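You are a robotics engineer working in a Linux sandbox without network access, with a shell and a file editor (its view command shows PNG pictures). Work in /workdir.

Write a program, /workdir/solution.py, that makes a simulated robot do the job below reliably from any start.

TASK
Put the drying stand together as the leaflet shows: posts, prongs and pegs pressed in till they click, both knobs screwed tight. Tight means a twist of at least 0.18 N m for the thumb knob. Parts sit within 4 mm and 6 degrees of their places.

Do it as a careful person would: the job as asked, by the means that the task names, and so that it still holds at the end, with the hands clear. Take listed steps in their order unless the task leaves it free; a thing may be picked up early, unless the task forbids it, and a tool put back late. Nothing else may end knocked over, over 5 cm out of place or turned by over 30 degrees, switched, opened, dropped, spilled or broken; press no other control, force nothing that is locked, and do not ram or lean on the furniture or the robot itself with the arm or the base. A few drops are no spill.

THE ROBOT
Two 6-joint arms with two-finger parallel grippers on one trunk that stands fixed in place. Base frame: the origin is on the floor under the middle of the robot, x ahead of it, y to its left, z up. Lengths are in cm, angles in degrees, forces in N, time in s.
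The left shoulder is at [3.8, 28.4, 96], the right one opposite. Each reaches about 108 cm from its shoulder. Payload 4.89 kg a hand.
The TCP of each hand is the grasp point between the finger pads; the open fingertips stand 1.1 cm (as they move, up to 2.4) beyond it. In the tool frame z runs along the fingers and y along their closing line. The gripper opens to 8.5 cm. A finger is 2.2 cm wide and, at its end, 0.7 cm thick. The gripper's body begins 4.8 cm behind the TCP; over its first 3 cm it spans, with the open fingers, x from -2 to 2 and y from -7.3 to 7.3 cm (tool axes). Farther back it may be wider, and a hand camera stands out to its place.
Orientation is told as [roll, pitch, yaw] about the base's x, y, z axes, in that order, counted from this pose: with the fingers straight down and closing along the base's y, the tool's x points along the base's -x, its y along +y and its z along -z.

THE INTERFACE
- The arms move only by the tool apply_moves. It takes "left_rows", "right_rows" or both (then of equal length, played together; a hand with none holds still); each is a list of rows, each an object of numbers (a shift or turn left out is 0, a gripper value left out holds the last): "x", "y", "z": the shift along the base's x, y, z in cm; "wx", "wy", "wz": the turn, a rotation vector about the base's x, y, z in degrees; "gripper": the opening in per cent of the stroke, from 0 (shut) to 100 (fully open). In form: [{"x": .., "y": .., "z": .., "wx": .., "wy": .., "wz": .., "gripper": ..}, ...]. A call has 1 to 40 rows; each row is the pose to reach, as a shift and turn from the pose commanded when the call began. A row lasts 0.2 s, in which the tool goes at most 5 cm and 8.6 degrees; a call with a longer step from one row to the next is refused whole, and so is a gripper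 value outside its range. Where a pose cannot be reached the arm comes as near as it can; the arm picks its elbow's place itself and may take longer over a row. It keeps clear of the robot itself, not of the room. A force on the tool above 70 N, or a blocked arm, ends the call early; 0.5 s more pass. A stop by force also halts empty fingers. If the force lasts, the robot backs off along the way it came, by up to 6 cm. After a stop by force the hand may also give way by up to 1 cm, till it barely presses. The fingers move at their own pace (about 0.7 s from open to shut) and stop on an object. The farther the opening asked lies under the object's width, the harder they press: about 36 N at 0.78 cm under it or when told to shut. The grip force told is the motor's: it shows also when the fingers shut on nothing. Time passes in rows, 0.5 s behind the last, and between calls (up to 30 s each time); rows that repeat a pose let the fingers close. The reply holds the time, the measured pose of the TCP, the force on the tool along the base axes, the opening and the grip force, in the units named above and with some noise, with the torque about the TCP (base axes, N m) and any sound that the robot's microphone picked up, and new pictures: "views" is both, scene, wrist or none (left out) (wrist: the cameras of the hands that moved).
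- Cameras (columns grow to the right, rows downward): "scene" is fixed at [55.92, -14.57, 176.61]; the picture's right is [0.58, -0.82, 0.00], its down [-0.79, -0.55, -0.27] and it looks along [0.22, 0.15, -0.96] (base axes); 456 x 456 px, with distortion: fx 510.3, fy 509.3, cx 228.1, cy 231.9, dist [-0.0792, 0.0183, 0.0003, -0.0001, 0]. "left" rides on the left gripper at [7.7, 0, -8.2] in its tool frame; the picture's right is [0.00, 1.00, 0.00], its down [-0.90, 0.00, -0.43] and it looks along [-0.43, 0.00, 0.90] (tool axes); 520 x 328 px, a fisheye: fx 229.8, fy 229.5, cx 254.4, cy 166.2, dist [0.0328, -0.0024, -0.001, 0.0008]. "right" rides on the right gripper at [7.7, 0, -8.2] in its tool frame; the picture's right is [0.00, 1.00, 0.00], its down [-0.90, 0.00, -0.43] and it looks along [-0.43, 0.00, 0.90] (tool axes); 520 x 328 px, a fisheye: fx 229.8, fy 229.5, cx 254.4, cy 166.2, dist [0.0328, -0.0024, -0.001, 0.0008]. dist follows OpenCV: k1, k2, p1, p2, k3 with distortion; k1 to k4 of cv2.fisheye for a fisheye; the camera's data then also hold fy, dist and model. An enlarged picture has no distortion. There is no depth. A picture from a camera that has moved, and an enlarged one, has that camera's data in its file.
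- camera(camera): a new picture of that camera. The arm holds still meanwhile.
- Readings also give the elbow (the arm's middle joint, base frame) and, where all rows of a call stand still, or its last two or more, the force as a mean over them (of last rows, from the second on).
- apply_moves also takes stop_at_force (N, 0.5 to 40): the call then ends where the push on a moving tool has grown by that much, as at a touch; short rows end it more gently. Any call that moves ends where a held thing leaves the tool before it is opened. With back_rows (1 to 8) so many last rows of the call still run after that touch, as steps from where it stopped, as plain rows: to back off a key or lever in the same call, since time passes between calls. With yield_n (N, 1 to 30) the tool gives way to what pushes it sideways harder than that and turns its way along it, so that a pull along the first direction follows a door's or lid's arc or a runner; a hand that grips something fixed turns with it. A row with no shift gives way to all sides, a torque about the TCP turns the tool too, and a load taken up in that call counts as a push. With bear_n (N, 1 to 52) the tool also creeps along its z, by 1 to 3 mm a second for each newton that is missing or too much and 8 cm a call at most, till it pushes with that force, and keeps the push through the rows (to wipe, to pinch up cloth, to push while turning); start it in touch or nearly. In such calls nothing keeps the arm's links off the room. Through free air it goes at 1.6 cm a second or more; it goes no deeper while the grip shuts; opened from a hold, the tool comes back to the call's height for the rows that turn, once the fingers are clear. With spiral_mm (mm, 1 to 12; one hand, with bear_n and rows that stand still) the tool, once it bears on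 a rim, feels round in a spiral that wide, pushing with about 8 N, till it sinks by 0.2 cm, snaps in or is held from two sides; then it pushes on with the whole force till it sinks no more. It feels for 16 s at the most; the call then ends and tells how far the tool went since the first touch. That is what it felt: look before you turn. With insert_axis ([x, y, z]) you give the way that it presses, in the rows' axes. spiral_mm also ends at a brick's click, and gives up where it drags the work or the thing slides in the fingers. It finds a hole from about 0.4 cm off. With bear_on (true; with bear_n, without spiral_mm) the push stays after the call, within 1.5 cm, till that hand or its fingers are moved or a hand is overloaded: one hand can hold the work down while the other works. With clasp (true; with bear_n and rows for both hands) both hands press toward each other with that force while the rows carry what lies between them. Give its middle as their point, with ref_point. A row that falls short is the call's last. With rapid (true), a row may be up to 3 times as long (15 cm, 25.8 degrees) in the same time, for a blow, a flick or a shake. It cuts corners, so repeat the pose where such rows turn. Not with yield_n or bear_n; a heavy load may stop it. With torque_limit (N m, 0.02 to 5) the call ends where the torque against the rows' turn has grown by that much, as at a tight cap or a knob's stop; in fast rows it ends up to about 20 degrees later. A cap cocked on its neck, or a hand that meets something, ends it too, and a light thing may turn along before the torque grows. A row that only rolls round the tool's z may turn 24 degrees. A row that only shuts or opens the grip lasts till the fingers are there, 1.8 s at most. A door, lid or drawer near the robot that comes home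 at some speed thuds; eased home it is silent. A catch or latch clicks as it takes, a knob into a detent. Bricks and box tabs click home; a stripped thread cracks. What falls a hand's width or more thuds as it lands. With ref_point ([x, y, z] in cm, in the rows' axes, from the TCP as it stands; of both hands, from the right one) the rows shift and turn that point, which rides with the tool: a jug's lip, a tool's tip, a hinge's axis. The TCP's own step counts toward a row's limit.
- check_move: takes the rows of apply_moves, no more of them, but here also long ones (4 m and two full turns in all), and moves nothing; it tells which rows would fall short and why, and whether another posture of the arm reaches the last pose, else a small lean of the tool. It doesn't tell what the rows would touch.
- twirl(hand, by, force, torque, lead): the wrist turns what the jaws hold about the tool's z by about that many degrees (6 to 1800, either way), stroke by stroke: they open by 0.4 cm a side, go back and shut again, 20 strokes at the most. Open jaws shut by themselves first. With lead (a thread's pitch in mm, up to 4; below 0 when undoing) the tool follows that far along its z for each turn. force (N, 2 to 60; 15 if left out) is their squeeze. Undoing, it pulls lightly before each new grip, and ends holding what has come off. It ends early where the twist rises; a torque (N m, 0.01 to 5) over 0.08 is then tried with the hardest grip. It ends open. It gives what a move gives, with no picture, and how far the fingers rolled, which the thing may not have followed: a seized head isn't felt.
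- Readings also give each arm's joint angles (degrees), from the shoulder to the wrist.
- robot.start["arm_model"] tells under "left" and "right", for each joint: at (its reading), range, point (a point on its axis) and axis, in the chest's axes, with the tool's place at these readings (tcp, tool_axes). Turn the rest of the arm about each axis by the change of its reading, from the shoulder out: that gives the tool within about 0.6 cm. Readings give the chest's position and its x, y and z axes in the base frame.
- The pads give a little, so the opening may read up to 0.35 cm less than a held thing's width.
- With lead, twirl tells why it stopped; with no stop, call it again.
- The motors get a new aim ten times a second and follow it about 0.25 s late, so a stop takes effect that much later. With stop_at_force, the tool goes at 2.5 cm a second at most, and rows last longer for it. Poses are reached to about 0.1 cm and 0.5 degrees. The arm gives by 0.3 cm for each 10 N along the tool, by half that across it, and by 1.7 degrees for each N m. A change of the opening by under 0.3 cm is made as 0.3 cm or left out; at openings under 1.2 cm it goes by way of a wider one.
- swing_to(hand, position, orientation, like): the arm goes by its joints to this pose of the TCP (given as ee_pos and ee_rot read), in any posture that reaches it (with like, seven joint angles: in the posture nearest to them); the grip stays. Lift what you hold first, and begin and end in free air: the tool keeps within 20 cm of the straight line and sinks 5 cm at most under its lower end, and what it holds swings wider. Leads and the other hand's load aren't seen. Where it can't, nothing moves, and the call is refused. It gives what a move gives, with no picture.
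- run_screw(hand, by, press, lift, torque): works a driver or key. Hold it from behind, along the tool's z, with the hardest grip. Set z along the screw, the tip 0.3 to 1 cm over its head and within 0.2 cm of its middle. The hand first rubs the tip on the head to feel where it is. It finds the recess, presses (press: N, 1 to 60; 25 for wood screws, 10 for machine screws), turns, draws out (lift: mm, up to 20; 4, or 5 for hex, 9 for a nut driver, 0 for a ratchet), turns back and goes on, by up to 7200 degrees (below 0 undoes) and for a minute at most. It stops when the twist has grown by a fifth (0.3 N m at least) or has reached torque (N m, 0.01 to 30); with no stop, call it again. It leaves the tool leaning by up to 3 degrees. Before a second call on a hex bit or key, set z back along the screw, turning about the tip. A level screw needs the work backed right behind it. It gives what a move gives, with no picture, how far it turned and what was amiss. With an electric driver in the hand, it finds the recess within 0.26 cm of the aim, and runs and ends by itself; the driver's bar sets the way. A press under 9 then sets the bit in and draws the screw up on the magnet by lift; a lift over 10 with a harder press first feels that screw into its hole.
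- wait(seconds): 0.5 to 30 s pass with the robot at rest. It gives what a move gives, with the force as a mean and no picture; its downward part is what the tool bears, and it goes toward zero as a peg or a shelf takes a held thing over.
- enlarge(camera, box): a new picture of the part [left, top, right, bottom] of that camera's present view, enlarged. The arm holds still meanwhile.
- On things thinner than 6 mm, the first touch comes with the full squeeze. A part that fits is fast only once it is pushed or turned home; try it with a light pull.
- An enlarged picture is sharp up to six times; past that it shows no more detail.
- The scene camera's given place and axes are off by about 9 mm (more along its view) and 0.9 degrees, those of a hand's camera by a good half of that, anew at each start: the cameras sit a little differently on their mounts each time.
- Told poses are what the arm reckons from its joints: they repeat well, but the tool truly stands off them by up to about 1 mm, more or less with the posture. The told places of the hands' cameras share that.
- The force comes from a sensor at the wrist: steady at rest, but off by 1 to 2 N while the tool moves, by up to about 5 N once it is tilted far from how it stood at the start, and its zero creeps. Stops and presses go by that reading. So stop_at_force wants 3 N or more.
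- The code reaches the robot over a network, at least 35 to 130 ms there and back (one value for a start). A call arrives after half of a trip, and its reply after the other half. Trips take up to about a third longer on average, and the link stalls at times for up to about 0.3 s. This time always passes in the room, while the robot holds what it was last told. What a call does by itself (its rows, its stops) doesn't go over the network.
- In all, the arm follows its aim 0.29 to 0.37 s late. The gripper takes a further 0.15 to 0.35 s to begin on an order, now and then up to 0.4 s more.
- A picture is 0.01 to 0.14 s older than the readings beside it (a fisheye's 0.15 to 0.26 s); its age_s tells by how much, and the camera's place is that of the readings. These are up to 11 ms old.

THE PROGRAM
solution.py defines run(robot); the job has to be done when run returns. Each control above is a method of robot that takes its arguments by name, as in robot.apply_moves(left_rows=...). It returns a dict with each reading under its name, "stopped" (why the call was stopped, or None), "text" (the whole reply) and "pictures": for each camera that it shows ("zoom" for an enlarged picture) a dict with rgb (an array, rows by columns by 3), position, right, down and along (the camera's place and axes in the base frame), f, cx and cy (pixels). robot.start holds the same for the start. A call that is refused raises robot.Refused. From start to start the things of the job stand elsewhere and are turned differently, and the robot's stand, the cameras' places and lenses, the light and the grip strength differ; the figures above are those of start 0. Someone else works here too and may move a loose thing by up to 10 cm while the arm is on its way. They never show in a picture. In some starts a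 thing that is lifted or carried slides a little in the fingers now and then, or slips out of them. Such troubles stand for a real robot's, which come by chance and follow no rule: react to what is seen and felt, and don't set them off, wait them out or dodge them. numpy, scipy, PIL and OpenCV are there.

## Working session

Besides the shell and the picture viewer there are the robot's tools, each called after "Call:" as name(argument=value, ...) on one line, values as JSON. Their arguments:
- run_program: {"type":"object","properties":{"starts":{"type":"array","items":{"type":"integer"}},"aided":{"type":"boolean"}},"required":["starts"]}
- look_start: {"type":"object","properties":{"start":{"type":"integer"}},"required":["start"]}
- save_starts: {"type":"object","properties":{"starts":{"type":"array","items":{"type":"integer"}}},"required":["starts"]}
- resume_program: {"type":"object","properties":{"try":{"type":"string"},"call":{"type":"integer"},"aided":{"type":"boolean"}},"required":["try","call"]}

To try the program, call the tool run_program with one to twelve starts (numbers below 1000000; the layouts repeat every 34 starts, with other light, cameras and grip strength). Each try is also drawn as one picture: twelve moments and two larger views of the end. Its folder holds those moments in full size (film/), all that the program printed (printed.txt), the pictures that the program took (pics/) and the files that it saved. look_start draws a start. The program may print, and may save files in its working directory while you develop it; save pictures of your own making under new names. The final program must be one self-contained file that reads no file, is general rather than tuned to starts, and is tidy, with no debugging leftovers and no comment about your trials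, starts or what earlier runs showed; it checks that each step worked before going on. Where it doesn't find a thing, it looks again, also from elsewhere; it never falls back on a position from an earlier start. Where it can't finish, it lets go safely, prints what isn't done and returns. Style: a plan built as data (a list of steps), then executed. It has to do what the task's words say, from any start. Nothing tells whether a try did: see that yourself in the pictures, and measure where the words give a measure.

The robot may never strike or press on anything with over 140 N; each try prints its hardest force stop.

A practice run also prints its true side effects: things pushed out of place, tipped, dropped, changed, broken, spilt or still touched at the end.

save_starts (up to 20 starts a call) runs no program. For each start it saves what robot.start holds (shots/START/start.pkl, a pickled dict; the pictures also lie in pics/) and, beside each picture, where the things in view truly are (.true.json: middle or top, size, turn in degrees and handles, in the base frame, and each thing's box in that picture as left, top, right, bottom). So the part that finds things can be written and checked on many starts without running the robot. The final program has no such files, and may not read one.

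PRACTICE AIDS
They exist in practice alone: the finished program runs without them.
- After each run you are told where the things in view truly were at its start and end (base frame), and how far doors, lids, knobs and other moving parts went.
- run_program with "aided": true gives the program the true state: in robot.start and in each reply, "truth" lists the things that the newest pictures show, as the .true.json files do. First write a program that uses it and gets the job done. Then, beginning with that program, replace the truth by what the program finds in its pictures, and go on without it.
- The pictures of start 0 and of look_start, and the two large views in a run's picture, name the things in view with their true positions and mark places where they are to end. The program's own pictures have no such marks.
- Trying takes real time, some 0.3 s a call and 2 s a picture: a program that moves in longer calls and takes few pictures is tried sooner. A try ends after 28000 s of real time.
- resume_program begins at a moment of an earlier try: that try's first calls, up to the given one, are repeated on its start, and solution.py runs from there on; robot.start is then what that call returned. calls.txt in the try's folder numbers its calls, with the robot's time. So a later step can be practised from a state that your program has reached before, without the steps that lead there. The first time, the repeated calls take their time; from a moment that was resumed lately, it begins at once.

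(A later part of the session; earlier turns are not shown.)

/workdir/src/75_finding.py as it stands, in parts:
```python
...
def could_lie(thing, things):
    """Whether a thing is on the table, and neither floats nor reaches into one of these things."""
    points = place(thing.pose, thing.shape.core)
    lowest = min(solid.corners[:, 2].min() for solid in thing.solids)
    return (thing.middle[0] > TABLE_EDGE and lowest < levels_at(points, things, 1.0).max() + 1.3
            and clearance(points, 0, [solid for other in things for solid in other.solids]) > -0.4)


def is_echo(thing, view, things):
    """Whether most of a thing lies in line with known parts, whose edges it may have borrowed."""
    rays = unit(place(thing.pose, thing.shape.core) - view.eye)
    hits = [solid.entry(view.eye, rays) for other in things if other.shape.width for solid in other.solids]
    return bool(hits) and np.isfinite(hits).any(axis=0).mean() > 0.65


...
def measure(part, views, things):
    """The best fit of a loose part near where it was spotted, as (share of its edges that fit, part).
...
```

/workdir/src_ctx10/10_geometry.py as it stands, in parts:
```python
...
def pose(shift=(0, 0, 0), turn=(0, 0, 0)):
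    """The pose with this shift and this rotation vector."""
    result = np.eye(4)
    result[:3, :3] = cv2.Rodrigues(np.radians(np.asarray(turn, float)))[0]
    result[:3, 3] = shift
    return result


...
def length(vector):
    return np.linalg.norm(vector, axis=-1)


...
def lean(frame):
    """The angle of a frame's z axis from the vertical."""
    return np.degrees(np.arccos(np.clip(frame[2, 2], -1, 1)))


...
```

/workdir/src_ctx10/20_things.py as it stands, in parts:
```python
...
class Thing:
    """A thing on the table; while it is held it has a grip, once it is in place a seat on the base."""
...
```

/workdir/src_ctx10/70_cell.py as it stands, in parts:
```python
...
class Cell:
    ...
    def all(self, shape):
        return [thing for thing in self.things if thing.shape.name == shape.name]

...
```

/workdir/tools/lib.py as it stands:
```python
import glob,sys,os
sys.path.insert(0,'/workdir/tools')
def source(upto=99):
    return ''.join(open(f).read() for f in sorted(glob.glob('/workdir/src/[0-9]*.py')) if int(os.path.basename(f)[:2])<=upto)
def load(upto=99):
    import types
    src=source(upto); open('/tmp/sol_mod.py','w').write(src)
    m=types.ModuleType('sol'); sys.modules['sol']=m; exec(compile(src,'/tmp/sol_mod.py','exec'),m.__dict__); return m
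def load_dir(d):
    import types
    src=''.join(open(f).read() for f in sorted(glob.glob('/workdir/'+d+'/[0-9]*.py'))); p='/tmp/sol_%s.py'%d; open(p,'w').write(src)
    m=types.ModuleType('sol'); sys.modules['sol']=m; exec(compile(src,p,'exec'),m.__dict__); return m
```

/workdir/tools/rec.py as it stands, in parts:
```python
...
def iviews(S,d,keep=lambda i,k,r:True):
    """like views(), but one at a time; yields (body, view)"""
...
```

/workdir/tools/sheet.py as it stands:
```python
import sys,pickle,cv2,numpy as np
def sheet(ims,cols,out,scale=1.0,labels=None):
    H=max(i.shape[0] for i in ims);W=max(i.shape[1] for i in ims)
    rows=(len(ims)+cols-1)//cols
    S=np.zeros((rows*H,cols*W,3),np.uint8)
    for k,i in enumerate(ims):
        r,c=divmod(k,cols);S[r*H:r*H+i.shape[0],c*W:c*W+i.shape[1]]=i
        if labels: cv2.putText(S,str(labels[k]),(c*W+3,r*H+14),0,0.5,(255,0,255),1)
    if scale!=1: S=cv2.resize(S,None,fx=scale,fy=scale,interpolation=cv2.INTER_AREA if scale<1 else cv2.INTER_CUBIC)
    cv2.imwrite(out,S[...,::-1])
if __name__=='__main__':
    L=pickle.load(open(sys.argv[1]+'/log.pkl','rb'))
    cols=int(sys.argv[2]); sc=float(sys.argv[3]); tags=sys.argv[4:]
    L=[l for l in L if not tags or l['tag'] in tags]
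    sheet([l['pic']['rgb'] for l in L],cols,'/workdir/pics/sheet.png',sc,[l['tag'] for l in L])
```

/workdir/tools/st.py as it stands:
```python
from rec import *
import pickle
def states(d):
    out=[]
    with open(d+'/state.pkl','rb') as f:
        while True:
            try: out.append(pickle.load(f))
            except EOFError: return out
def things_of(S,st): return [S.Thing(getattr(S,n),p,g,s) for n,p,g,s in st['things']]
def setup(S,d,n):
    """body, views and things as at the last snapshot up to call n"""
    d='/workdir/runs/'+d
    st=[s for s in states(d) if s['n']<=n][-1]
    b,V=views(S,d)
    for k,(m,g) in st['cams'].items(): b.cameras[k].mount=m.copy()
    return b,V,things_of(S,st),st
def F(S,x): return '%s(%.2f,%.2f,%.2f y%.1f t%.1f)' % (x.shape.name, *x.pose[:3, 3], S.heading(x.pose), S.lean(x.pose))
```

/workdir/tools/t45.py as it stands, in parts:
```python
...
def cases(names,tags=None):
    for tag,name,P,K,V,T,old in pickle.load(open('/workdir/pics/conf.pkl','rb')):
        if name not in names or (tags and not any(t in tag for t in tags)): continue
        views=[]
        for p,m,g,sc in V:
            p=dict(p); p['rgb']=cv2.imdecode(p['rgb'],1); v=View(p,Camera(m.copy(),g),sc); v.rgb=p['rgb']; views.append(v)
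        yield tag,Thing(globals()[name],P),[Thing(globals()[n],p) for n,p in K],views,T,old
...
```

```bash
cd /workdir; cat src/50_vision.py; cat tools/t58.py; cat src/dev_drop.py
```

```text
# ---------------------------------------------------------------------------- seeing

# A colour is a stretch in the plane (log R/G, log G/B), counted from the grey of the mat.
COLOURS = {"white": ((-0.06, -0.02), (0.015, 0.015), 0.028),
           "rim": ((-0.11, -0.11), (0.08, 0.08), 0.04),
           "steel": ((-0.04, -0.04), (0.27, 0.33), 0.07),
           "cream": ((0.0, 0.17), (0.09, 0.35), 0.04),
           "wood": ((0.15, 0.23), (0.29, 0.44), 0.035),
           "board": ((0.2, 0.14), (0.3, 0.26), 0.028),
           "green": ((-0.18, 0.25), (-0.29, 0.41), 0.055)}
TONES = np.array([[0.3, 2, 0], [0.5, -2, 2], [0.2, 0, -2]], np.float32)
PIXEL_OFFSET = 0.25
WHITE_LEVEL = 264
USUAL_GREY = np.array([1.06, 1.0, 0.925], np.float32)


def brightness(levels):
    """The logarithm of the light that gives these pixel values."""
    return np.log(0.015 - np.log(1 - np.minimum(levels, 255) / WHITE_LEVEL))


def hues_of(rgb, cast=1.0, brightest=255):
    """Four layers: the two hues, the brightness, and how near any channel comes to glare."""
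    red, green, blue = np.moveaxis(brightness(rgb / cast), -1, 0)
    glare = brightness(rgb.max(axis=-1) * 255 / brightest)
    return np.stack([red - green, green - blue, green, glare], axis=-1)


@dataclass
class Camera:
    """What has been learnt about a camera: the error of its mount, and how the grey mat looks to it."""
    mount: np.ndarray = field(default_factory=lambda: np.zeros(6))
    grey: np.ndarray = None


class View:
    """One picture with its lens, and the spheres of the robot that hide part of it."""

    def __init__(self, picture, camera, screens):
        self.camera, self.screens, self.marks = camera, screens, []
        left, _, right = np.linalg.svd(np.c_[picture["right"], picture["down"], picture["along"]])
        self.told = pose(picture["position"])
        self.told[:3, :3] = left @ right
        self.model, self.distortion = picture.get("model"), picture.get("dist")
        self.focal = np.array([picture["f"], picture.get("fy", picture["f"])])
        self.centre = np.array([picture["cx"], picture["cy"]]) - PIXEL_OFFSET * bool(self.model)
        self.blur = 1.0 if self.model else 1.6
        rgb = picture["rgb"].astype(np.float32)
        self.size = np.array(rgb.shape[1::-1])
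        self.tones = rgb @ TONES
        rgb = cv2.GaussianBlur(rgb, (0, 0), 0.6 * self.blur)
        if camera.grey is None:
            camera.grey = self.commonest_colour(rgb)
        cast = np.sqrt(camera.grey / camera.grey[1] / USUAL_GREY)
        brightest = max(225, np.percentile(rgb[::2, ::2], 99.96)) if self.model == "fisheye" else 255
        self.hues = hues_of(rgb, cast, float(brightest))
        self.hues[..., :2] -= hues_of(camera.grey, cast)[:2]

    @property
    def frame(self):
        return self.told @ pose(self.camera.mount[:3], self.camera.mount[3:])

    @property
    def eye(self):
        return self.frame[:3, 3]

    def scale(self, points):
        """How many pixels a centimetre takes at these points."""
        return self.focal[0] / length(points - self.eye)

    def pixels(self, points):
        frame = self.frame
        local = (points - frame[:3, 3]) @ frame[:3, :3]
        flat, depth, k = local[..., :2], local[..., 2:], self.distortion
        if self.model == "fisheye":
            radius = length(flat)[..., None] + 1e-9
            angle = np.minimum(np.arctan2(radius, depth), 1.5)
            flat = flat / radius * angle * np.polyval([*k[::-1], 1], angle ** 2)
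        else:
            flat = flat / np.maximum(depth, 0.01)
            if self.model:
                square = np.minimum((flat ** 2).sum(axis=-1, keepdims=True), 1)
                tangent = np.array([k[3], k[2]])
                flat = (flat * (np.polyval([k[4], k[1], k[0], 1], square) + 2 * (flat @ tangent)[..., None])
                        + square * tangent)
        return flat * self.focal + self.centre

    def within(self, pixels, margin=2.0):
        margin = np.asarray(margin)[..., None]
        inside = ((pixels > margin) & (pixels < self.size - 1 - margin)).all(axis=-1)
        if self.model == "fisheye":
            inside &= length(pixels - self.centre) < 0.47 * self.size[0] - margin[..., 0]
        return inside

    @staticmethod
    def sample(layers, pixels):
        flat = pixels.reshape(-1, 2).astype(np.float32)
        padded = np.resize(flat, (len(flat) // 1000 + 1, 1000, 2))
        values = cv2.remap(layers, padded, None, cv2.INTER_LINEAR, borderMode=cv2.BORDER_REPLICATE)
        return values.reshape(-1, layers.shape[2])[:len(flat)].reshape(*pixels.shape[:-1], layers.shape[2])

    def commonest_colour(self, rgb):
        """The colour that most of the table's working area shows, which is the grey mat's."""
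        pixels = self.pixels(grid((66, 96), (-25, 45), 1.0) + TABLE * UP)
        colours = self.sample(rgb, pixels[self.within(pixels)])
        colours = colours[brightness(colours[:, 1]) > -1.4]
        hues = hues_of(colours)[:, :2]
        alike = length(hues[::5, None] - hues) < 0.03
        return np.median(colours[alike[alike.sum(axis=1).argmax()]], axis=0)

    def differs(self, earlier, points):
        """Which points look different from how they did in an earlier picture taken from the same place."""
        change = cv2.GaussianBlur(self.hues - earlier.hues, (0, 0), 1.2)
        change = cv2.dilate(np.abs(change), np.ones((5, 5)))
        return contrast(self.sample(change, self.pixels(points)), 0) > 0.3

    def shows(self, points, solids):
        """Which points lie in the picture with neither the robot nor a solid in front."""
        eye = self.eye
        rays, far = unit(points - eye), length(points - eye)
        free = self.within(self.pixels(points))
        centres = self.screens[:, :3] - eye
        along = rays @ centres.T
        free &= ~((along > 0) & (along - self.screens[:, 3] < far[:, None])
                  & (length(centres) ** 2 - along ** 2 < self.screens[:, 3] ** 2)).any(axis=1)
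        for solid in solids:
            free &= solid.entry(eye, rays) > far - 0.15
        return free


def likeness(hues, colour):
    """How well these hues fit a colour, from 0 to 1; the hue of a highlight is less sure."""
    start, end, spread = COLOURS[colour]
    spread = spread * (1 + 4 * np.clip(hues[..., 3] - 0.3, 0, 1.2) ** 1.5)
    run, offset = np.subtract(end, start), hues[..., :2] - start
    offset = offset - np.clip(offset @ run / (run @ run), 0, 1)[..., None] * run
    return np.exp(-0.5 * (offset ** 2).sum(axis=-1) / spread ** 2)


def contrast(first, second):
    return length((first - second)[..., :3] * (3, 3, 1))


def border_likeness(inner, outer, colour):
    """How well pairs of hues fit the inside and the outside of an edge of a thing of this colour."""
    step = inner[..., 2] - outer[..., 2]
    if colour == "dark":
        return np.clip(-step / 0.35, 0, 1)
    if colour in ("steel", "rim"):
        return np.minimum(1, contrast(inner, outer) / 0.25) * likeness(inner, colour)
    same_light = np.exp(-(np.maximum(step, 0) / 0.2) ** 2) if colour != "board" else 1
    return likeness(inner, colour) * (1 - likeness(outer, colour) * same_light)


@dataclass
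class Edges:
    """Points on a thing's edges, in its frame, each with its tangent and the way to the outside."""
    points: np.ndarray
    tangents: np.ndarray
    outward: np.ndarray
    colours: np.ndarray

    def __getitem__(self, chosen):
        return Edges(*(values[chosen] for values in vars(self).values()))

    def __len__(self):
        return len(self.points)


def trace(polygon, normal, spacing, fewest, colour):
    """Evenly spaced edge points round a convex polygon; normal(points) is the plane's normal there."""
    sides = np.roll(polygon, -1, axis=0) - polygon
    run = np.r_[0, np.cumsum(length(sides))]
    count = int(max(fewest, run[-1] / spacing))
    along = (np.arange(count) + 0.5) * run[-1] / count
    side = np.searchsorted(run, along) - 1
    tangents = unit(sides[side])
    points = polygon[side] + (along - run[side])[:, None] * tangents
    outward = unit(np.cross(tangents, normal(points)))
    outward *= np.sign((outward * (points - polygon.mean(axis=0))).sum(axis=1))[:, None]
    return Edges(points, tangents, outward, np.full(count, colour, "U8"))


def outline(shape, frame, eye, spacing, fewest=20):
    """The edges that a thing in this pose shows to the eye: its silhouette, holes and rims."""
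    eye = place(inverse(frame), eye)
    found = []
    for solid in shape.solids:
        if not solid.colour:
            continue
        rays = unit(solid.corners - eye)
        axis = unit(rays.mean(axis=0))
        flat = (rays / np.maximum(rays @ axis, 0.02)[:, None]) @ np.linalg.svd(axis[None])[2][1:].T
        hull = cv2.convexHull(np.float32(1000 * flat), returnPoints=False)[:, 0]
        edges = trace(solid.corners[hull], lambda points: points - eye, spacing, fewest, solid.colour)
        rays = unit(edges.points + 0.04 * edges.outward - eye)
        bare = np.ones(len(edges), bool)
        for other in shape.solids:
            if other is not solid and other.colour == solid.colour:
                bare &= np.isinf(other.entry(eye, rays))
        found.append(edges[bare])
    for polygons, colour in ((shape.holes, "dark"), (shape.rims, "rim")):
        found += [trace(polygon, lambda points: UP, spacing, fewest, colour) for polygon in polygons
                  if unit(eye - polygon[0])[2] * (1 if polygon[0, 2] else -1) > 0.25]
    return Edges(*map(np.concatenate, zip(*(vars(edges).values() for edges in found))))


def visible_outline(thing, view, things, spacing=None):
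    spacing = spacing or max(5 * view.blur / view.scale(thing.middle),
                             thing.shape.girth / (160 if view.model else 600))
    edges = outline(thing.shape, thing.pose, view.eye, spacing)
    others = [solid for other in things if other is not thing for solid in other.solids]
    points = place(thing.pose, edges.points + 0.04 * edges.outward)
    return edges[view.shows(points, others + thing.solids)]


def pad_marks(tool, gap, eye):
    """The finger pads and their free edges, which show a hand's camera where it sits."""
    tip = fingertip(gap) - 0.3
    pads = Shape("pads", [box((-PAD_HALF_WIDTH, PAD_HALF_WIDTH), (side, side + np.copysign(0.7, side)),
                              (tip - PAD_LENGTH, tip), "dark") for side in (gap / 2, -gap / 2)])
    edges = outline(pads, tool, eye, 0.1)
    across, behind = np.abs(edges.points[:, 1]) - gap / 2, tip - edges.points[:, 2]
    return Thing(pads, tool), edges[(behind < 0.4) | (across < 0.01) & (behind < 1.5)]


def measure_edges(view, frame, edges, reach):
    """Look across each edge point, up to reach to either side, for the edge in the picture.

    Gives the pixels found, the normals there, and how well each looks like the edge sought.
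    """
    points = place(frame, edges.points)
    pixels = view.pixels(points)
    along = unit(view.pixels(points + 0.01 * edges.tangents @ frame[:3, :3].T) - pixels)
    normals = along[:, ::-1] * (1, -1)
    out = view.pixels(points + 0.01 * edges.outward @ frame[:3, :3].T) - pixels
    normals *= np.sign((normals * out).sum(axis=1))[:, None]
    radius = np.clip(reach * view.scale(points), 1.5 * view.blur, 40)
    depth = round(3.5 * view.blur)
    count = int(2 * radius.max()) + depth + 1
    offsets = np.arange(-count, count + 1) / 2
    lines = pixels[:, None] + offsets[:, None] * normals[:, None]
    tones = sum(view.sample(view.tones, lines + side * along[:, None]) for side in (-1, 0, 1)) / 3
    slope = 2 * ndimage.gaussian_filter1d(tones, 1.3 * view.blur, axis=1, order=1)
    strength = length(slope)
    hues = view.sample(view.hues, lines)
    inner, outer = np.roll(hues, depth, axis=1), np.roll(hues, -depth, axis=1)
    fit = np.zeros(strength.shape)
    for colour in set(edges.colours):
        rows = edges.colours == colour
        fit[rows] = border_likeness(inner[rows], outer[rows], colour)
    peak = (strength >= np.roll(strength, 1, axis=1)) & (strength > np.roll(strength, -1, axis=1))
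    peak &= (np.abs(offsets) <= radius[:, None]) & (strength > 2.5 / view.blur)
    merit = peak * np.sqrt(strength) * (fit + 0.1) * np.exp(-0.5 * (offsets / radius[:, None]) ** 2)
    rows, best = np.arange(len(edges)), merit[:, 1:-1].argmax(axis=1) + 1
    before, top, after = (strength[rows, best + step] for step in (-1, 0, 1))
    offset = offsets[best] + 0.25 * (before - after) / np.minimum(before - 2 * top + after, -1e-6)
    seen = pixels + offset[:, None] * normals
    found = (merit[rows, best] > 0) & view.within(seen, 3 * view.blur)
    return np.where(found[:, None], seen, pixels), normals, found * (fit[rows, best] + 0.1) / 1.1


def refine(loose, views, things, reaches, cameras=()):
    """Fit things, and the mounts of cameras, to the edges in the views.

    loose maps each thing to how far it may well be off: three shifts and three turns, along
    its own axes and about its hinge.  Gives for each thing the share of its edges that fit, as
    a mean over their colours.
    """
    starts = {thing: thing.pose for thing in loose}
    scales = np.array([*loose.values()] + [(0.6, 0.6, 0.6, 0.6, 0.6, 0.6)] * len(cameras), float)

    def adopt(values):
        changes = values.reshape(-1, 6) * scales
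        for (thing, start), change in zip(starts.items(), changes):
            thing.pose = start @ pose(thing.hinge + change[:3], change[3:]) @ pose(-thing.hinge)
        for camera, change in zip(cameras, changes[len(starts):]):
            camera.mount = change

    def misses(thing, view, edges, seen, normals):
        return ((view.pixels(place(thing.pose, edges.points)) - seen) * normals).sum(axis=1)

    def residuals(values):
        adopt(values)
        return np.concatenate([values] + [weight * misses(*sight) for sight, weight in weighted])

    values = np.concatenate([np.zeros(6 * len(starts))] + [camera.mount / 0.6 for camera in cameras])
    for reach in reaches:
        sights = []
        for view in views:
            subjects = [(thing, visible_outline(thing, view, things)) for thing in loose]
            for thing, edges in subjects + (view.marks if cameras and reach < 0.5 else []):
                if len(edges):
                    seen, normals, fit = measure_edges(view, thing.pose, edges, reach)
                    noise = max(0.45 * view.blur, reach * view.scale(thing.middle) / 6)
                    sights.append(((thing, view, edges, seen, normals), fit, noise))
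        for _ in range(3):
            weighted = [(sight, np.sqrt(fit / (noise ** 2 + misses(*sight) ** 2 / 2) / 4))
                        for sight, fit, noise in sights]
            values = least_squares(residuals, values, method="lm", max_nfev=2).x
            adopt(values)
    tallies = {thing: {} for thing in loose}
    for sight, fit, noise in sights:
        good, colours = (fit > 0.3) * np.exp(-0.5 * (misses(*sight) / noise / 1.8) ** 2), sight[2].colours
        for colour in set(colours):
            tallies.get(sight[0], {}).setdefault(colour, []).extend(good[colours == colour])
    return {thing: np.mean([np.mean(good) for good in kinds.values() if len(good) > 8] or [0.0])
            for thing, kinds in tallies.items()}


def agreement(thing, views, things):
    """How closely a thing's edges lie on those in the views, from 0 to 1.

    In each view the few edges that run across count as much as those that run upright.
    """
    shares = []
    for view in views:
        edges = visible_outline(thing, view, things, 3 * view.blur / view.scale(thing.middle))
        if len(edges):
            seen, normals, fit = measure_edges(view, thing.pose, edges, 0.1)
            misses = length(seen - view.pixels(place(thing.pose, edges.points))) / view.blur
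            good, across = (fit > 0.3) * np.exp(-0.5 * misses ** 2), np.abs(normals[:, 1]) > 0.7
            shares += [good[some].mean() for some in (across, ~across) if some.sum() > 4]
    return np.mean(shares or [0.0])


def scores_in(view, shape, frame, shifts, things, depth, count):
    """How well the colours on either side of a thing's edges fit, from 0 to 1, for each shift.

    Edges that cannot be seen, or along which the colour changes, count as a poor fit.
    """
    edges = outline(shape, frame, view.eye, shape.girth / 60, 4)
    edges = edges[np.unique(np.linspace(0, len(edges) - 1, count).astype(int))]
    points = place(frame, edges.points)
    steps = depth * np.array([-edges.outward, edges.outward, -edges.tangents, edges.tangents])
    pixels = view.pixels((points + steps @ frame[:3, :3].T)[:, None] + shifts[:, None])
    known = view.within(pixels[1])
    if things is not None:
        known &= view.shows(points + shifts.mean(axis=0),
                            [solid for other in things for solid in other.solids])
    inner, outer, behind, ahead = (view.sample(view.hues, side) for side in pixels)
    across, along = contrast(inner, outer) ** 2, contrast(behind, ahead) ** 2
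    fit = across / (across + 2 * along + 1e-4)
    for colour in set(edges.colours):
        some = edges.colours == colour
        fit[:, some] *= border_likeness(inner[:, some], outer[:, some], colour)
    weights = np.where(known, 1, 0.3)
    return (weights * np.where(known, fit, 0.2)).sum(axis=1) / weights.sum(axis=1)


def search(shape, frames, shifts, views, depth, things=None):
    """Try a thing in these poses, each moved by these shifts; gives (score, pose), the best first.

    If the shifts are small, things may list what can hide it.
    """
    results = []
    for frame in frames:
        alive = shifts
        for count, survivors in ((14, 400), (90, 150))[len(shifts) < 300:]:
            scores = np.mean([scores_in(view, shape, frame, alive, things, depth, count)
                              for view in views], axis=0)
            best = np.argsort(-scores)[:survivors]
            alive, scores = alive[best], scores[best]
        results += [(score, shifted(frame, shift)) for score, shift in zip(scores, alive)]
    return sorted(results, key=lambda result: -result[0])
# t58.py RUN:call ... raw pictures (streamed), with the state before the call overlaid
from st import *
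S=load(); ims=[]; lab=[]
for a in sys.argv[1:]:
    run,n=a.split(':'); n=int(n); d=sorted(glob.glob('/workdir/runs/*_start'+run))[-1]; ST=states(d)
    for b,v in iviews(S,d,lambda i,k,r:i>=n):
        if v.index>=n: break
    st=[s for s in ST if s['n']<=n][-1]
    if not st['things']: st=[s for s in ST if s['things']][0]
    T=things_of(S,st)
    for k,(m,g) in st['cams'].items(): b.cameras[k].mount=m.copy()
    for h,i in st['held'].items():
        if T[i].grip is not None: T[i].pose=v.tools[h]@S.inverse(T[i].grip)
    ims.append(overlay(S,v,T,None,1.0)); lab.append('%s %d %s'%(run,v.index,np.round(v.camera.grey)))
sheet(ims,3 if len(ims)>4 else 2,'/workdir/pics/sheet.png',1,lab)


# ---- development: let parts fall on purpose, and go on after a failed step
_S = {'rng': None, 'doom': None, 'todo': set(), 'step': None}
_send0 = Body.send
def _send(s, hand, rows, **o):
    if _S['doom'] and len(rows) >= 7 and not o and 'gripper' not in rows[0]:
        k = min(_S['doom'], len(rows) - 3); _S['doom'] = None
        rows = [dict(r, **({'gripper': float(100 * (s.gap(hand) + .7) / STROKE)} if i >= k - 2 else {})) for i, r in enumerate(rows[:k + 4])]
        _send0(s, hand, rows); s.grip(hand, 0); L('DROPPED', _S['step'], k)
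        return 'dropped'
    return _send0(s, hand, rows, **o)
Body.send = _send
def _doom(r, x, cell, t):
    if _S['step'] in _S['todo']: _S['todo'].discard(_S['step']); _S['doom'] = int(_S['rng'].integers(6, 12))
_wrap('take', _doom)
_wrap('plan_relay', lambda r, t, part, *a: L(' relay', part, r and (r.hand, r.cost, Thing(part.shape, r.goal.frame)), '%.1fs' % (_tm.process_time() - t)), lambda *a: _tm.process_time())
def _odd():
    return ['%s%s y%d t%d' % (o['name'].split()[-1], o['centre'], o['yaw'], o['tilt']) for o in REC.truth or [] if o.get('tilt', 0) > 8 and 'leaflet' not in o['name']]
_wrap('review', lambda r, x, cell: L('  odd', _odd()))
def _run(robot):
    cell, plan = Cell(robot), make_plan(); out = []
    rng = _S['rng'] = np.random.default_rng(int(abs(robot.start['left_ee_pos'][0] * 1000 + robot.start['right_ee_pos'][1] * 10)))
    _S['todo'] = {n for n, p in DROPS.items() if rng.random() < p}
    for hand in HANDS: cell.body.grip(hand, opening(POST))
    for step in plan:
        if step.shape is KNOB and SKIP_SCREW: step.height += .75; step.fasten = lambda *a: None
        if step.shape in (RAIL, KNOB) and any(o[0] == '!' and o[1:3] in ('po', 'ra') for o in out): continue
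        _S['step'] = step.name; d = step.name in _S['todo']; t = REC.t
        trouble = persist(attempt, cell, step)
        out.append('!' * bool(trouble) + step.name[:2] + step.name[-1:] + '*' * d + ':%d' % (REC.t - t))
        if trouble:
            L('FAILED', step.name, trouble); persist(clear_away, cell)
            cell.body.look('scene')
            for o in [o for o in REC.truth or [] if o['name'].endswith(step.shape.name) and o.get('tilt', 0) > 8]:
                try: L('  extra', _odd()); cell.views_of(np.array(o['centre']), 22, AROUND)
                except Trouble: pass
            if 'nowhere' in str(trouble): INVENTORY[:] = [(s, c - (s.name in str(trouble))) for s, c in INVENTORY]
    persist(clear_away, cell); print(' '.join(out))
DROPS = {'post 1': .5, 'post 2': .5, 'rail': .4, 'knob 1': .5, 'knob 2': .5, 'prong 1': .4, 'prong 2': .5, 'peg 1': .4, 'peg 2': .5, 'holder': .7}
SKIP_SCREW = True; PATIENCE = 6; CAP = 4200
```

```bash
cd /workdir; cat tools/rec.py; cat tools/t65.py
```

```text
from lib import *
import pickle,cv2,numpy as np
from sheet import sheet
def records(d):
    out=[]
    with open(d+'/rec.pkl','rb') as f:
        while True:
            try: n,k,r=pickle.load(f)
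            except EOFError: return out
            for p in r['pictures'].values(): p['rgb']=cv2.imdecode(p['rgb'],1)
            out.append((n,k,r))
def views(S,d):
    """all pictures of a run as Views (index, cam, view, reply)"""
    R=records(d); rb=type('R',(),{'start':R[0][2]}); b=S.Body(rb); V=[]
    for i,(n,k,r) in enumerate(R[1:],1):
        if 'left_ee_pos' in r: b.readings=r
        for c,p in r['pictures'].items():
            cam=k.get('camera',c); v=S.View(p,b.cameras[cam],b.screens()); v.rgb=p['rgb']; v.cam=cam; v.index=i; v.truth=r.get('truth'); v.tools={h:b.tool(h) for h in S.HANDS}; v.gaps={h:b.gap(h) for h in S.HANDS}; V.append(v)
    return b,V
def overlay(S,v,things,only=None,scale=1,col=(255,0,255),crop=None):
    im=cv2.resize(v.rgb,None,fx=scale,fy=scale,interpolation=cv2.INTER_CUBIC); U=[]
    for t in only or things:
        far=S.length(t.middle-v.eye)
        e=S.visible_outline(t,v,things,max(5*far/v.focal[0]/scale,t.shape.girth/200))
        if len(e):
            u=(v.pixels(S.place(t.pose,e.points))+.5)*scale-.5; U.append(u)
            for x,y in u: cv2.circle(im,(int(round(x)),int(round(y))),0,col,-1)
    if crop and U:
        c=np.vstack(U); c=((c.min(0)+c.max(0))/2).astype(int); x=max(0,min(c[0]-crop//2,im.shape[1]-crop)); y=max(0,min(c[1]-crop//2,im.shape[0]-crop)); im=im[y:y+crop,x:x+crop]
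    return im
def iviews(S,d,keep=lambda i,k,r:True):
    """like views(), but one at a time; yields (body, view)"""
    b=None
    with open(d+'/rec.pkl','rb') as f:
        i=-1
        while True:
            try: n,k,r=pickle.load(f); i+=1
            except Exception: return
            if b is None: b=S.Body(type('R',(),{'start':r})); continue
            if 'left_ee_pos' in r: b.readings=r
            for c,p in r['pictures'].items():
                cam=k.get('camera',c)
                if b.cameras[cam].grey is not None and not keep(i,k,r): continue
                p['rgb']=cv2.imdecode(p['rgb'],1); v=S.View(p,b.cameras[cam],b.screens()); v.rgb=p['rgb']; v.cam=cam; v.index=i; v.truth=r.get('truth'); v.tools={h:b.tool(h) for h in S.HANDS}; v.gaps={h:b.gap(h) for h in S.HANDS}
                yield b,v
# replay the close looks of the first survey: shares of true and false sightings
from st import *
import re
from multiprocessing import Pool
def one(a):
    src,d=a; S=load_dir(src); ST=[s for s in states(d) if s['things']]
    if not ST: return []
    st=ST[0]; T=things_of(S,st); out=[]; cases=[]; order=[]
    for l in open(d+'/log.txt'):
        m=re.match(r'(\d+) t\d+  measure (\w+)\(([-\d.]+),([-\d.]+),([-\d.]+) y([-\d.]+) t([-\d.]+)\)',l)
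        if m and int(m[1])<st['n']: cases.append((int(m[1]),m[2],*map(float,m.groups()[2:])))
    want={n for c in cases for n in range(c[0]-5,c[0]+1)}; V=[]; truth={}
    for b,v in iviews(S,d,lambda i,k,r:i in want or k.get('camera')=='scene' and i<10):
        if v.index>=st['n']: break
        for o in v.truth or []: truth.setdefault(o['name']+str(np.round(o['centre'],-0).tolist()),o)
        for k,(m,g) in st['cams'].items(): b.cameras[k].mount=m.copy()
        if v.cam=='scene': continue
        V=[w for w in V if w.index>v.index-6]+[v]
        for n,name,x,y,z,yaw,t in [c for c in cases if c[0]==v.index]:
            shape={'rail':S.RAIL,'knob':S.KNOB,'holder':S.HOLDER,'prong':S.PRONG,'peg':S.PEG,'post':S.POST}[name]
            part=S.Thing(shape,S.pose((x,y,z),(0,0,yaw))@S.pose(turn=(t,0,0)))
            rank=['base','board','leaflet','post','prong','peg','rail','holder','knob'].index
            known=[k for k in T if k.grip is None and rank(k.shape.name)<=rank(name) and S.length(k.middle-part.middle)>5 or k.shape in(S.BASE,S.BOARD)]
            share,fit=S.measure(part,V[-3:],known)
            ok=any(o['name'].endswith(name) and S.length(fit.middle-o['centre'])<.7 for o in truth.values())
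            valid=S.could_lie(fit,known) and not all(S.is_echo(fit,w,known) for w in V[-3:])
            out.append((d[-3:],n,name,ok,round(float(share),2)*bool(valid)))
    return out
if __name__=='__main__':
    D=sorted(glob.glob('/workdir/runs/'+sys.argv[2]))
    with Pool(2) as p: R=sum(p.map(one,[(sys.argv[1],d) for d in D],1),[])
    pickle.dump(R,open('/tmp/t65_%s.pkl'%sys.argv[1],'wb'))
    for name in sorted({r[2] for r in R}):
        t=sorted((r[4],r[0]) for r in R if r[2]==name and r[3]); f=sorted((r[4],r[0]) for r in R if r[2]==name and not r[3])
        print(name,len(t),'mean %.2f'%np.mean([x[0] for x in t] or [0]),'low',' '.join('%.2f@%s'%x for x in t[:7]),'| false',len(f),' '.join('%.2f@%s'%x for x in f[-6:]))
```

```bash
cd /workdir/tools; sed -i "s/INVENTORY\[:\] = \[(s, c - (s.name in str(trouble))) for s, c in INVENTORY\]/INVENTORY.update({s: c - (s.name in str(trouble)) for s, c in INVENTORY.items()})/" ../src/dev_drop.py; cat st.py; cat cases.py | head -40; head -5 t66.py t67.py t68.py t69.py; ls ../runs | tail -30 | tr '\n' ' '; df -h /workdir | tail -1
```

```text
from rec import *
import pickle
def states(d):
    out=[]
    with open(d+'/state.pkl','rb') as f:
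        while True:
            try: out.append(pickle.load(f))
            except EOFError: return out
def things_of(S,st): return [S.Thing(getattr(S,n),p,g,s) for n,p,g,s in st['things']]
def setup(S,d,n):
    """body, views and things as at the last snapshot up to call n"""
    d='/workdir/runs/'+d
    st=[s for s in states(d) if s['n']<=n][-1]
    b,V=views(S,d)
    for k,(m,g) in st['cams'].items(): b.cameras[k].mount=m.copy()
    return b,V,things_of(S,st),st
def F(S,x): return '%s(%.2f,%.2f,%.2f y%.1f t%.1f)' % (x.shape.name, *x.pose[:3, 3], S.heading(x.pose), S.lean(x.pose))
# collect every planning situation with a fallen part from run 023 -> pics/cases.pkl
from st import *
import re
S=load(); out=[]
pat=re.compile(r'(\w+)\(([-\d.]+),([-\d.]+),([-\d.]+) y([-\d.]+) t([-\d.]+)\)')
def thing(m):
    n=m[0].upper(); x,y,z,yaw,t=map(float,m[1:]); return n,S.pose((x,y,z),(0,0,yaw))@S.pose(turn=(t,0,0))
for s in (68,73,75,76,78,79,82,84,86,89,91):
    d=f'/workdir/runs/023_start{s}'; ST=states(d); lines=open(d+'/log.txt').read().split('\n'); seen=[]
    for l in lines:
        if ' relay ' in l:
            n=int(l.split()[0]); name,P=thing(pat.findall(l)[0])
            if any(S.length(P[:3,3]-q)<2 for q in seen): continue
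            seen.append(P[:3,3]); st=[t for t in ST if t['n']<=n and t['tag']!='load'][-1]
            # things: the fullest later-or-earlier snapshot
            T=[t for i,t in enumerate(st['things']) if t[2] is None]
            if not any(t[0]=='BOARD' for t in T):
                st0=[t for t in ST if t['n']<=n and any(u[0]=='BOARD' for u in t['things'])][-1]
                T+=[t for t in st0['things'] if t[2] is None and t[3] is None and t[0] in('BOARD','POST','PRONG','PEG')]
            T=[t for t in T if not(t[0]==name and S.length(t[1][:3,3]-P[:3,3])<3)]
            out.append((f'{s}@{n}',st['tag'],name,P,T,'None' not in l)); print(s,n,st['tag'],l.split('relay')[1][:60],len(T))
pickle.dump(out,open('/workdir/pics/cases.pkl','wb'))
==> t66.py <==
from st import *
import collections
S=load(); out={}
for d in sorted(glob.glob('/workdir/runs/02[45]_start*')):
    P=collections.defaultdict(list)

==> t67.py <==
from st import *
import time
S=load(); globals().update({k:v for k,v in vars(S).items() if not k.startswith('__')})
st=[s for s in states('/workdir/runs/025_start139') if s['n']<=157][-1]
K=[t for t in things_of(S,st) if t.shape is not RAIL]; print([F(S,k) for k in K])

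==> t68.py <==
from t47 import *
def go(tag,part,goal,solids,K):
    out=[]; t=time.time()
    for _ in range(5):
        if not(part.shape is KNOB and lean(part.pose)>6) and plan_transfer(part,goal,solids): out.append('direct'); break

==> t69.py <==
from reach import *
def case(s,name,at,yaw,roll=None):
    W=world(s); B=[t for t in W if t.shape is BASE][0]; plan=make_plan(); k=[x.name for x in plan].index(name); step=plan[k]; shape=step.shape
    for x in plan[:k]:
        p=[t for t in W if t.shape.name==x.shape.name and t.seat is None][0]; p.pose=x.goal(B).frame; p.seat=x.seat; p.shape=x.shape
024_start120 024_start121 024_start122 024_start123 024_start124 024_start125 025_start139 025_start141 025_start144 025_start145 025_start146 025_start147 025_start148 025_start152 025_start153 025_start155 025_start158 025_start159 026_start170 026_start172 026_start174 026_start175 026_start177 026_start178 026_start180 026_start183 026_start187 026_start189 026_start191 026_start193 /dev/vda        252G  7.4G   74G  10% /
```

```bash
cd /workdir/tools; cat > t70.py <<'E'
# replay the close looks after the first survey: error of each fit against the truth
from st import *
import re,time
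from multiprocessing import Pool
def one(a):
    src,d=a; S=load_dir(src); ST=[s for s in states(d) if s['things']]
    if not ST: return []
    out=[]; cases=[]
    for l in open(d+'/log.txt'):
        m=re.match(r'(\d+) t\d+  measure (\w+)\(([-\d.]+),([-\d.]+),([-\d.]+) y([-\d.]+) t([-\d.]+)\)',l)
        if m and (int(m[1])>ST[0]['n'] or ALL): cases.append((int(m[1]),m[2],*map(float,m.groups()[2:])))
    if NAMES: cases=[c for c in cases if c[1] in NAMES]
    want={n for c in cases for n in range(c[0]-5,c[0]+1)}; V=[]; truth={}
    for b,v in iviews(S,d,lambda i,k,r:i in want):
        if v.index not in want or v.cam=='scene': continue
        st=([s for s in ST if s['n']<=v.index] or ST[:1])[-1]
        for k,(m,g) in st['cams'].items(): b.cameras[k].mount=m.copy()
        V=[w for w in V if w.index>v.index-6]+[v]
        for n,name,x,y,z,yaw,t in [c for c in cases if c[0]==v.index]:
            shape={'rail':S.RAIL,'knob':S.KNOB,'holder':S.HOLDER,'prong':S.PRONG,'peg':S.PEG,'post':S.POST}[name]
            part=S.Thing(shape,S.pose((x,y,z),(0,0,yaw))@S.pose(turn=(t,0,0)))
            tr={o['name']+str(np.round(o['centre']).tolist()):o for w in V for o in w.truth or []}.values()
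            full=([s for s in ST if s['n']<=n and sum(t[0] in('POST','PRONG','PEG','BOARD') for t in s['things'])==7] or ST[:1])[-1]
            T=things_of(S,st); T+=[k for k in things_of(S,full) if k.is_loose and not any(S.length(k.middle-j.middle)<1 for j in T)]
            known=[k for k in T if k.grip is None and (not k.shape.width or any(o['name'].endswith(k.shape.name) and S.length(k.middle-o['centre'])<.8 for o in tr) and (k.seat is not None or S.lean(k.pose)<20 and S.length(k.middle-part.middle)>4))]
            c=[o for o in tr if o['name'].endswith(name) and not any(k.shape.name==name and S.length(k.middle-o['centre'])<.8 for k in known)]
            o=min(c,key=lambda o:S.length(part.middle-o['centre']),default=None)
            near=o and S.length((part.middle-o['centre'])[:2])<max(4,shape.girth/6)
            t0=time.process_time(); share,fit=S.measure(part,V[-3:],known)
            valid=S.could_lie(fit,known) and not all(S.is_echo(fit,w,known) for w in V[-3:])
            out.append((d[-3:],n,name,bool(near),o and o.get('tilt',0),round(float(share),2)*bool(valid),round(float(S.length(fit.middle-o['centre'])),1) if o else 99,round(float(S.lean(fit.pose))),time.process_time()-t0))
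    return out
NAMES=sys.argv[3].split(',') if len(sys.argv)>3 and sys.argv[3]!='-' else None; ALL=len(sys.argv)>4
if __name__=='__main__':
    D=sorted(glob.glob('/workdir/runs/'+sys.argv[2]))
    with Pool(2) as p: R=sum(p.map(one,[(sys.argv[1],d) for d in D],1),[])
    pickle.dump(R,open('/tmp/t70_%s.pkl'%sys.argv[1],'wb'))
    for name in sorted({r[2] for r in R}):
        Q=[r for r in R if r[2]==name]; good=[r for r in Q if r[6]<.6]; bad=[r for r in Q if r[6]>=.6 and (r[3] or r[5]>.38)]
        print(name,len(Q),'good',len(good),'low',' '.join('%.2f@%s'%(r[5],r[0]) for r in sorted(good,key=lambda r:r[5])[:6]),'cpu %.1f'%np.mean([r[8] for r in Q]))
        print('   bad',' '.join('%s:%d(T%d t%d q%.2f e%.1f)'%(r[0],r[1],r[4] or 0,r[7],r[5],r[6]) for r in bad))
E
time python t70.py src '026_*'
```

```text
holder 183 good 10 low 0.56@187 0.63@189 0.66@170 0.67@183 0.69@170 0.69@170 cpu 1.1
   bad 170:663(T90 t17 q0.00 e4.1) 170:675(T90 t0 q0.17 e4.7) 170:690(T90 t16 q0.00 e4.1) 170:702(T90 t18 q0.23 e5.4) 170:717(T90 t19 q0.00 e4.4) 170:729(T90 t18 q0.00 e6.0) 170:744(T90 t16 q0.00 e4.1) 170:756(T90 t0 q0.18 e4.7) 170:771(T90 t19 q0.33 e5.3) 170:783(T90 t0 q0.19 e4.7) 172:508(T90 t0 q0.33 e2.6) 174:692(T90 t96 q0.45 e136.4) 174:731(T90 t90 q0.39 e85.0) 174:827(T90 t95 q0.43 e136.3) 174:884(T90 t89 q0.42 e136.4) 174:900(T0 t93 q0.39 e99.0) 175:748(T0 t90 q0.46 e99.0) 175:850(T0 t90 q0.49 e99.0) 175:901(T0 t90 q0.51 e99.0) 175:916(T0 t90 q0.54 e99.0) 177:590(T61 t17 q0.00 e3.4) 177:614(T61 t20 q0.34 e4.0) 177:626(T61 t90 q0.36 e2.3) 177:647(T61 t90 q0.34 e2.3) 177:678(T61 t16 q0.00 e3.3) 177:702(T61 t0 q0.00 e2.9) 177:708(T61 t82 q0.40 e17.1) 177:714(T61 t104 q0.47 e1.6) 177:860(T53 t3 q0.00 e3.0) 177:878(T53 t106 q0.41 e1.8) 177:884(T53 t14 q0.33 e4.0) 177:902(T53 t98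 q0.40 e0.6) 177:930(T53 t90 q0.39 e15.9) 177:944(T53 t83 q0.43 e6.2) 178:503(T14 t0 q0.24 e3.4) 178:579(T6 t90 q0.38 e2.8) 180:990(T90 t106 q0.55 e105.3) 180:1009(T90 t90 q0.46 e99.3) 180:1046(T90 t91 q0.53 e104.1) 187:364(T0 t4 q0.43 e1.8) 187:580(T0 t5 q0.44 e1.7) 187:814(T0 t0 q0.31 e2.7)
knob 45 good 45 low 0.00@187 0.00@187 0.00@187 0.48@177 0.54@177 0.58@177 cpu 1.6
   bad 
peg 61 good 15 low 0.67@177 0.67@180 0.67@180 0.69@177 0.69@180 0.69@180 cpu 1.0
   bad 174:503(T92 t0 q0.14 e4.7) 175:525(T92 t0 q0.11 e4.5) 180:545(T92 t32 q0.44 e4.5) 180:545(T92 t92 q0.10 e4.5) 180:566(T92 t92 q0.14 e5.2) 180:566(T92 t0 q0.17 e5.4) 180:606(T92 t29 q0.00 e3.2) 180:606(T92 t92 q0.07 e3.9) 180:628(T92 t0 q0.17 e5.4) 180:668(T92 t31 q0.00 e3.3) 180:689(T92 t0 q0.23 e5.3) 180:729(T92 t31 q0.00 e3.0) 180:729(T92 t92 q0.07 e4.0) 180:750(T92 t26 q0.38 e4.1) 180:790(T92 t31 q0.35 e4.7) 180:790(T92 t92 q0.12 e3.8) 180:811(T92 t0 q0.24 e5.3) 180:811(T92 t92 q0.14 e3.7) 180:853(T92 t30 q0.00 e3.2) 180:853(T92 t92 q0.09 e4.3) 180:874(T92 t0 q0.16 e5.3)
post 53 good 12 low 0.60@187 0.63@187 0.67@187 0.83@189 0.86@177 0.86@189 cpu 0.9
   bad 187:82(T90 t90 q0.52 e0.6) 187:94(T90 t90 q0.60 e5.0) 187:94(T90 t0 q0.00 e9.7) 187:141(T10 t0 q0.19 e0.8) 187:183(T10 t0 q0.25 e0.8) 187:189(T90 t90 q0.09 e5.0) 187:195(T90 t90 q0.00 e1.4) 187:214(T90 t90 q0.52 e37.4) 187:223(T90 t90 q0.17 e7.0) 187:229(T13 t0 q0.24 e0.9) 187:242(T90 t90 q0.00 e5.8) 187:291(T13 t0 q0.28 e0.8) 187:389(T90 t90 q0.00 e4.7) 187:389(T13 t0 q0.23 e1.2) 187:395(T13 t0 q0.22 e0.9) 187:414(T90 t90 q0.00 e4.6) 187:605(T90 t90 q0.00 e4.7) 187:605(T13 t0 q0.24 e1.0) 187:648(T90 t90 q0.25 e3.6) 187:648(T13 t0 q0.28 e0.8) 187:832(T90 t90 q0.33 e3.9) 187:832(T13 t0 q0.22 e1.0) 187:860(T90 t90 q0.00 e2.1) 187:860(T13 t0 q0.18 e1.8)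 187:866(T13 t0 q0.20 e1.8) 187:891(T90 t90 q0.60 e2.0) 187:974(T90 t89 q0.77 e7.0) 187:974(T14 t0 q0.30 e1.8)
prong 155 good 54 low 0.76@178 0.79@170 0.79@170 0.79@170 0.79@193 0.80@170 cpu 0.6
   bad 187:420(T0 t0 q0.59 e1.1) 187:426(T0 t91 q0.10 e9.1) 187:432(T0 t0 q0.30 e1.3) 187:438(T0 t0 q0.57 e1.1) 187:444(T0 t91 q0.09 e9.1) 187:450(T0 t0 q0.53 e1.1) 187:482(T0 t0 q0.36 e1.4) 187:490(T0 t0 q0.54 e1.1) 187:506(T0 t91 q0.15 e10.8) 187:520(T31 t0 q0.58 e7.9) 187:611(T0 t0 q0.58 e1.1) 187:617(T0 t91 q0.15 e10.3) 187:623(T0 t0 q0.36 e1.5) 187:629(T31 t0 q0.25 e6.6) 187:654(T0 t0 q0.57 e1.1) 187:660(T0 t91 q0.13 e10.4) 187:666(T0 t0 q0.36 e1.5) 187:672(T0 t0 q0.59 e1.1) 187:678(T0 t91 q0.12 e9.6) 187:684(T0 t91 q0.14 e7.9) 187:693(T0 t0 q0.19 e1.9) 187:699(T0 t91 q0.16 e9.5) 187:722(T0 t0 q0.57 e1.1) 187:730(T0 t0 q0.55 e1.1) 187:738(T0 t91 q0.14 e10.8) 189:491(T92 t91 q0.46 e109.8) 189:566(T92 t91 q0.40 e110.3) 189:572(T92 t91 q0.39 e109.8) 189:729(T92 t91 q0.39 e109.7) 189:735(T92 t91 q0.41 e110.2) 189:815(T92 t91 q0.54 e109.7) 189:897(T92 t91 q0.42 e109.7)
rail 37 good 7 low 0.64@180 0.67@175 0.71@183 0.76@187 0.76@187 0.77@187 cpu 0.8
   bad 170:131(T9 t9 q0.41 e4.5) 170:137(T9 t10 q0.49 e2.5) 170:137(T9 t10 q0.42 e9.6) 170:143(T9 t10 q0.35 e4.3) 170:149(T9 t9 q0.40 e9.5) 170:233(T9 t10 q0.50 e2.5) 170:239(T9 t9 q0.48 e2.5) 170:239(T9 t10 q0.41 e9.6) 170:245(T9 t10 q0.37 e4.9) 170:251(T9 t9 q0.42 e9.6) 170:260(T9 t10 q0.48 e2.6) 170:329(T9 t10 q0.49 e2.6) 170:335(T9 t10 q0.48 e2.6) 170:335(T9 t10 q0.42 e9.6) 170:341(T9 t10 q0.36 e4.4) 170:347(T9 t10 q0.34 e6.5) 175:163(T91 t0 q0.46 e0.7) 175:169(T91 t0 q0.45 e0.8) 175:175(T91 t0 q0.42 e0.8) 187:334(T0 t0 q0.10 e2.5) 187:550(T0 t0 q0.11 e2.4) 187:790(T0 t0 q0.16 e1.1)
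real	4m38.706s
user	8m46.913s
sys	0m0.427s
```

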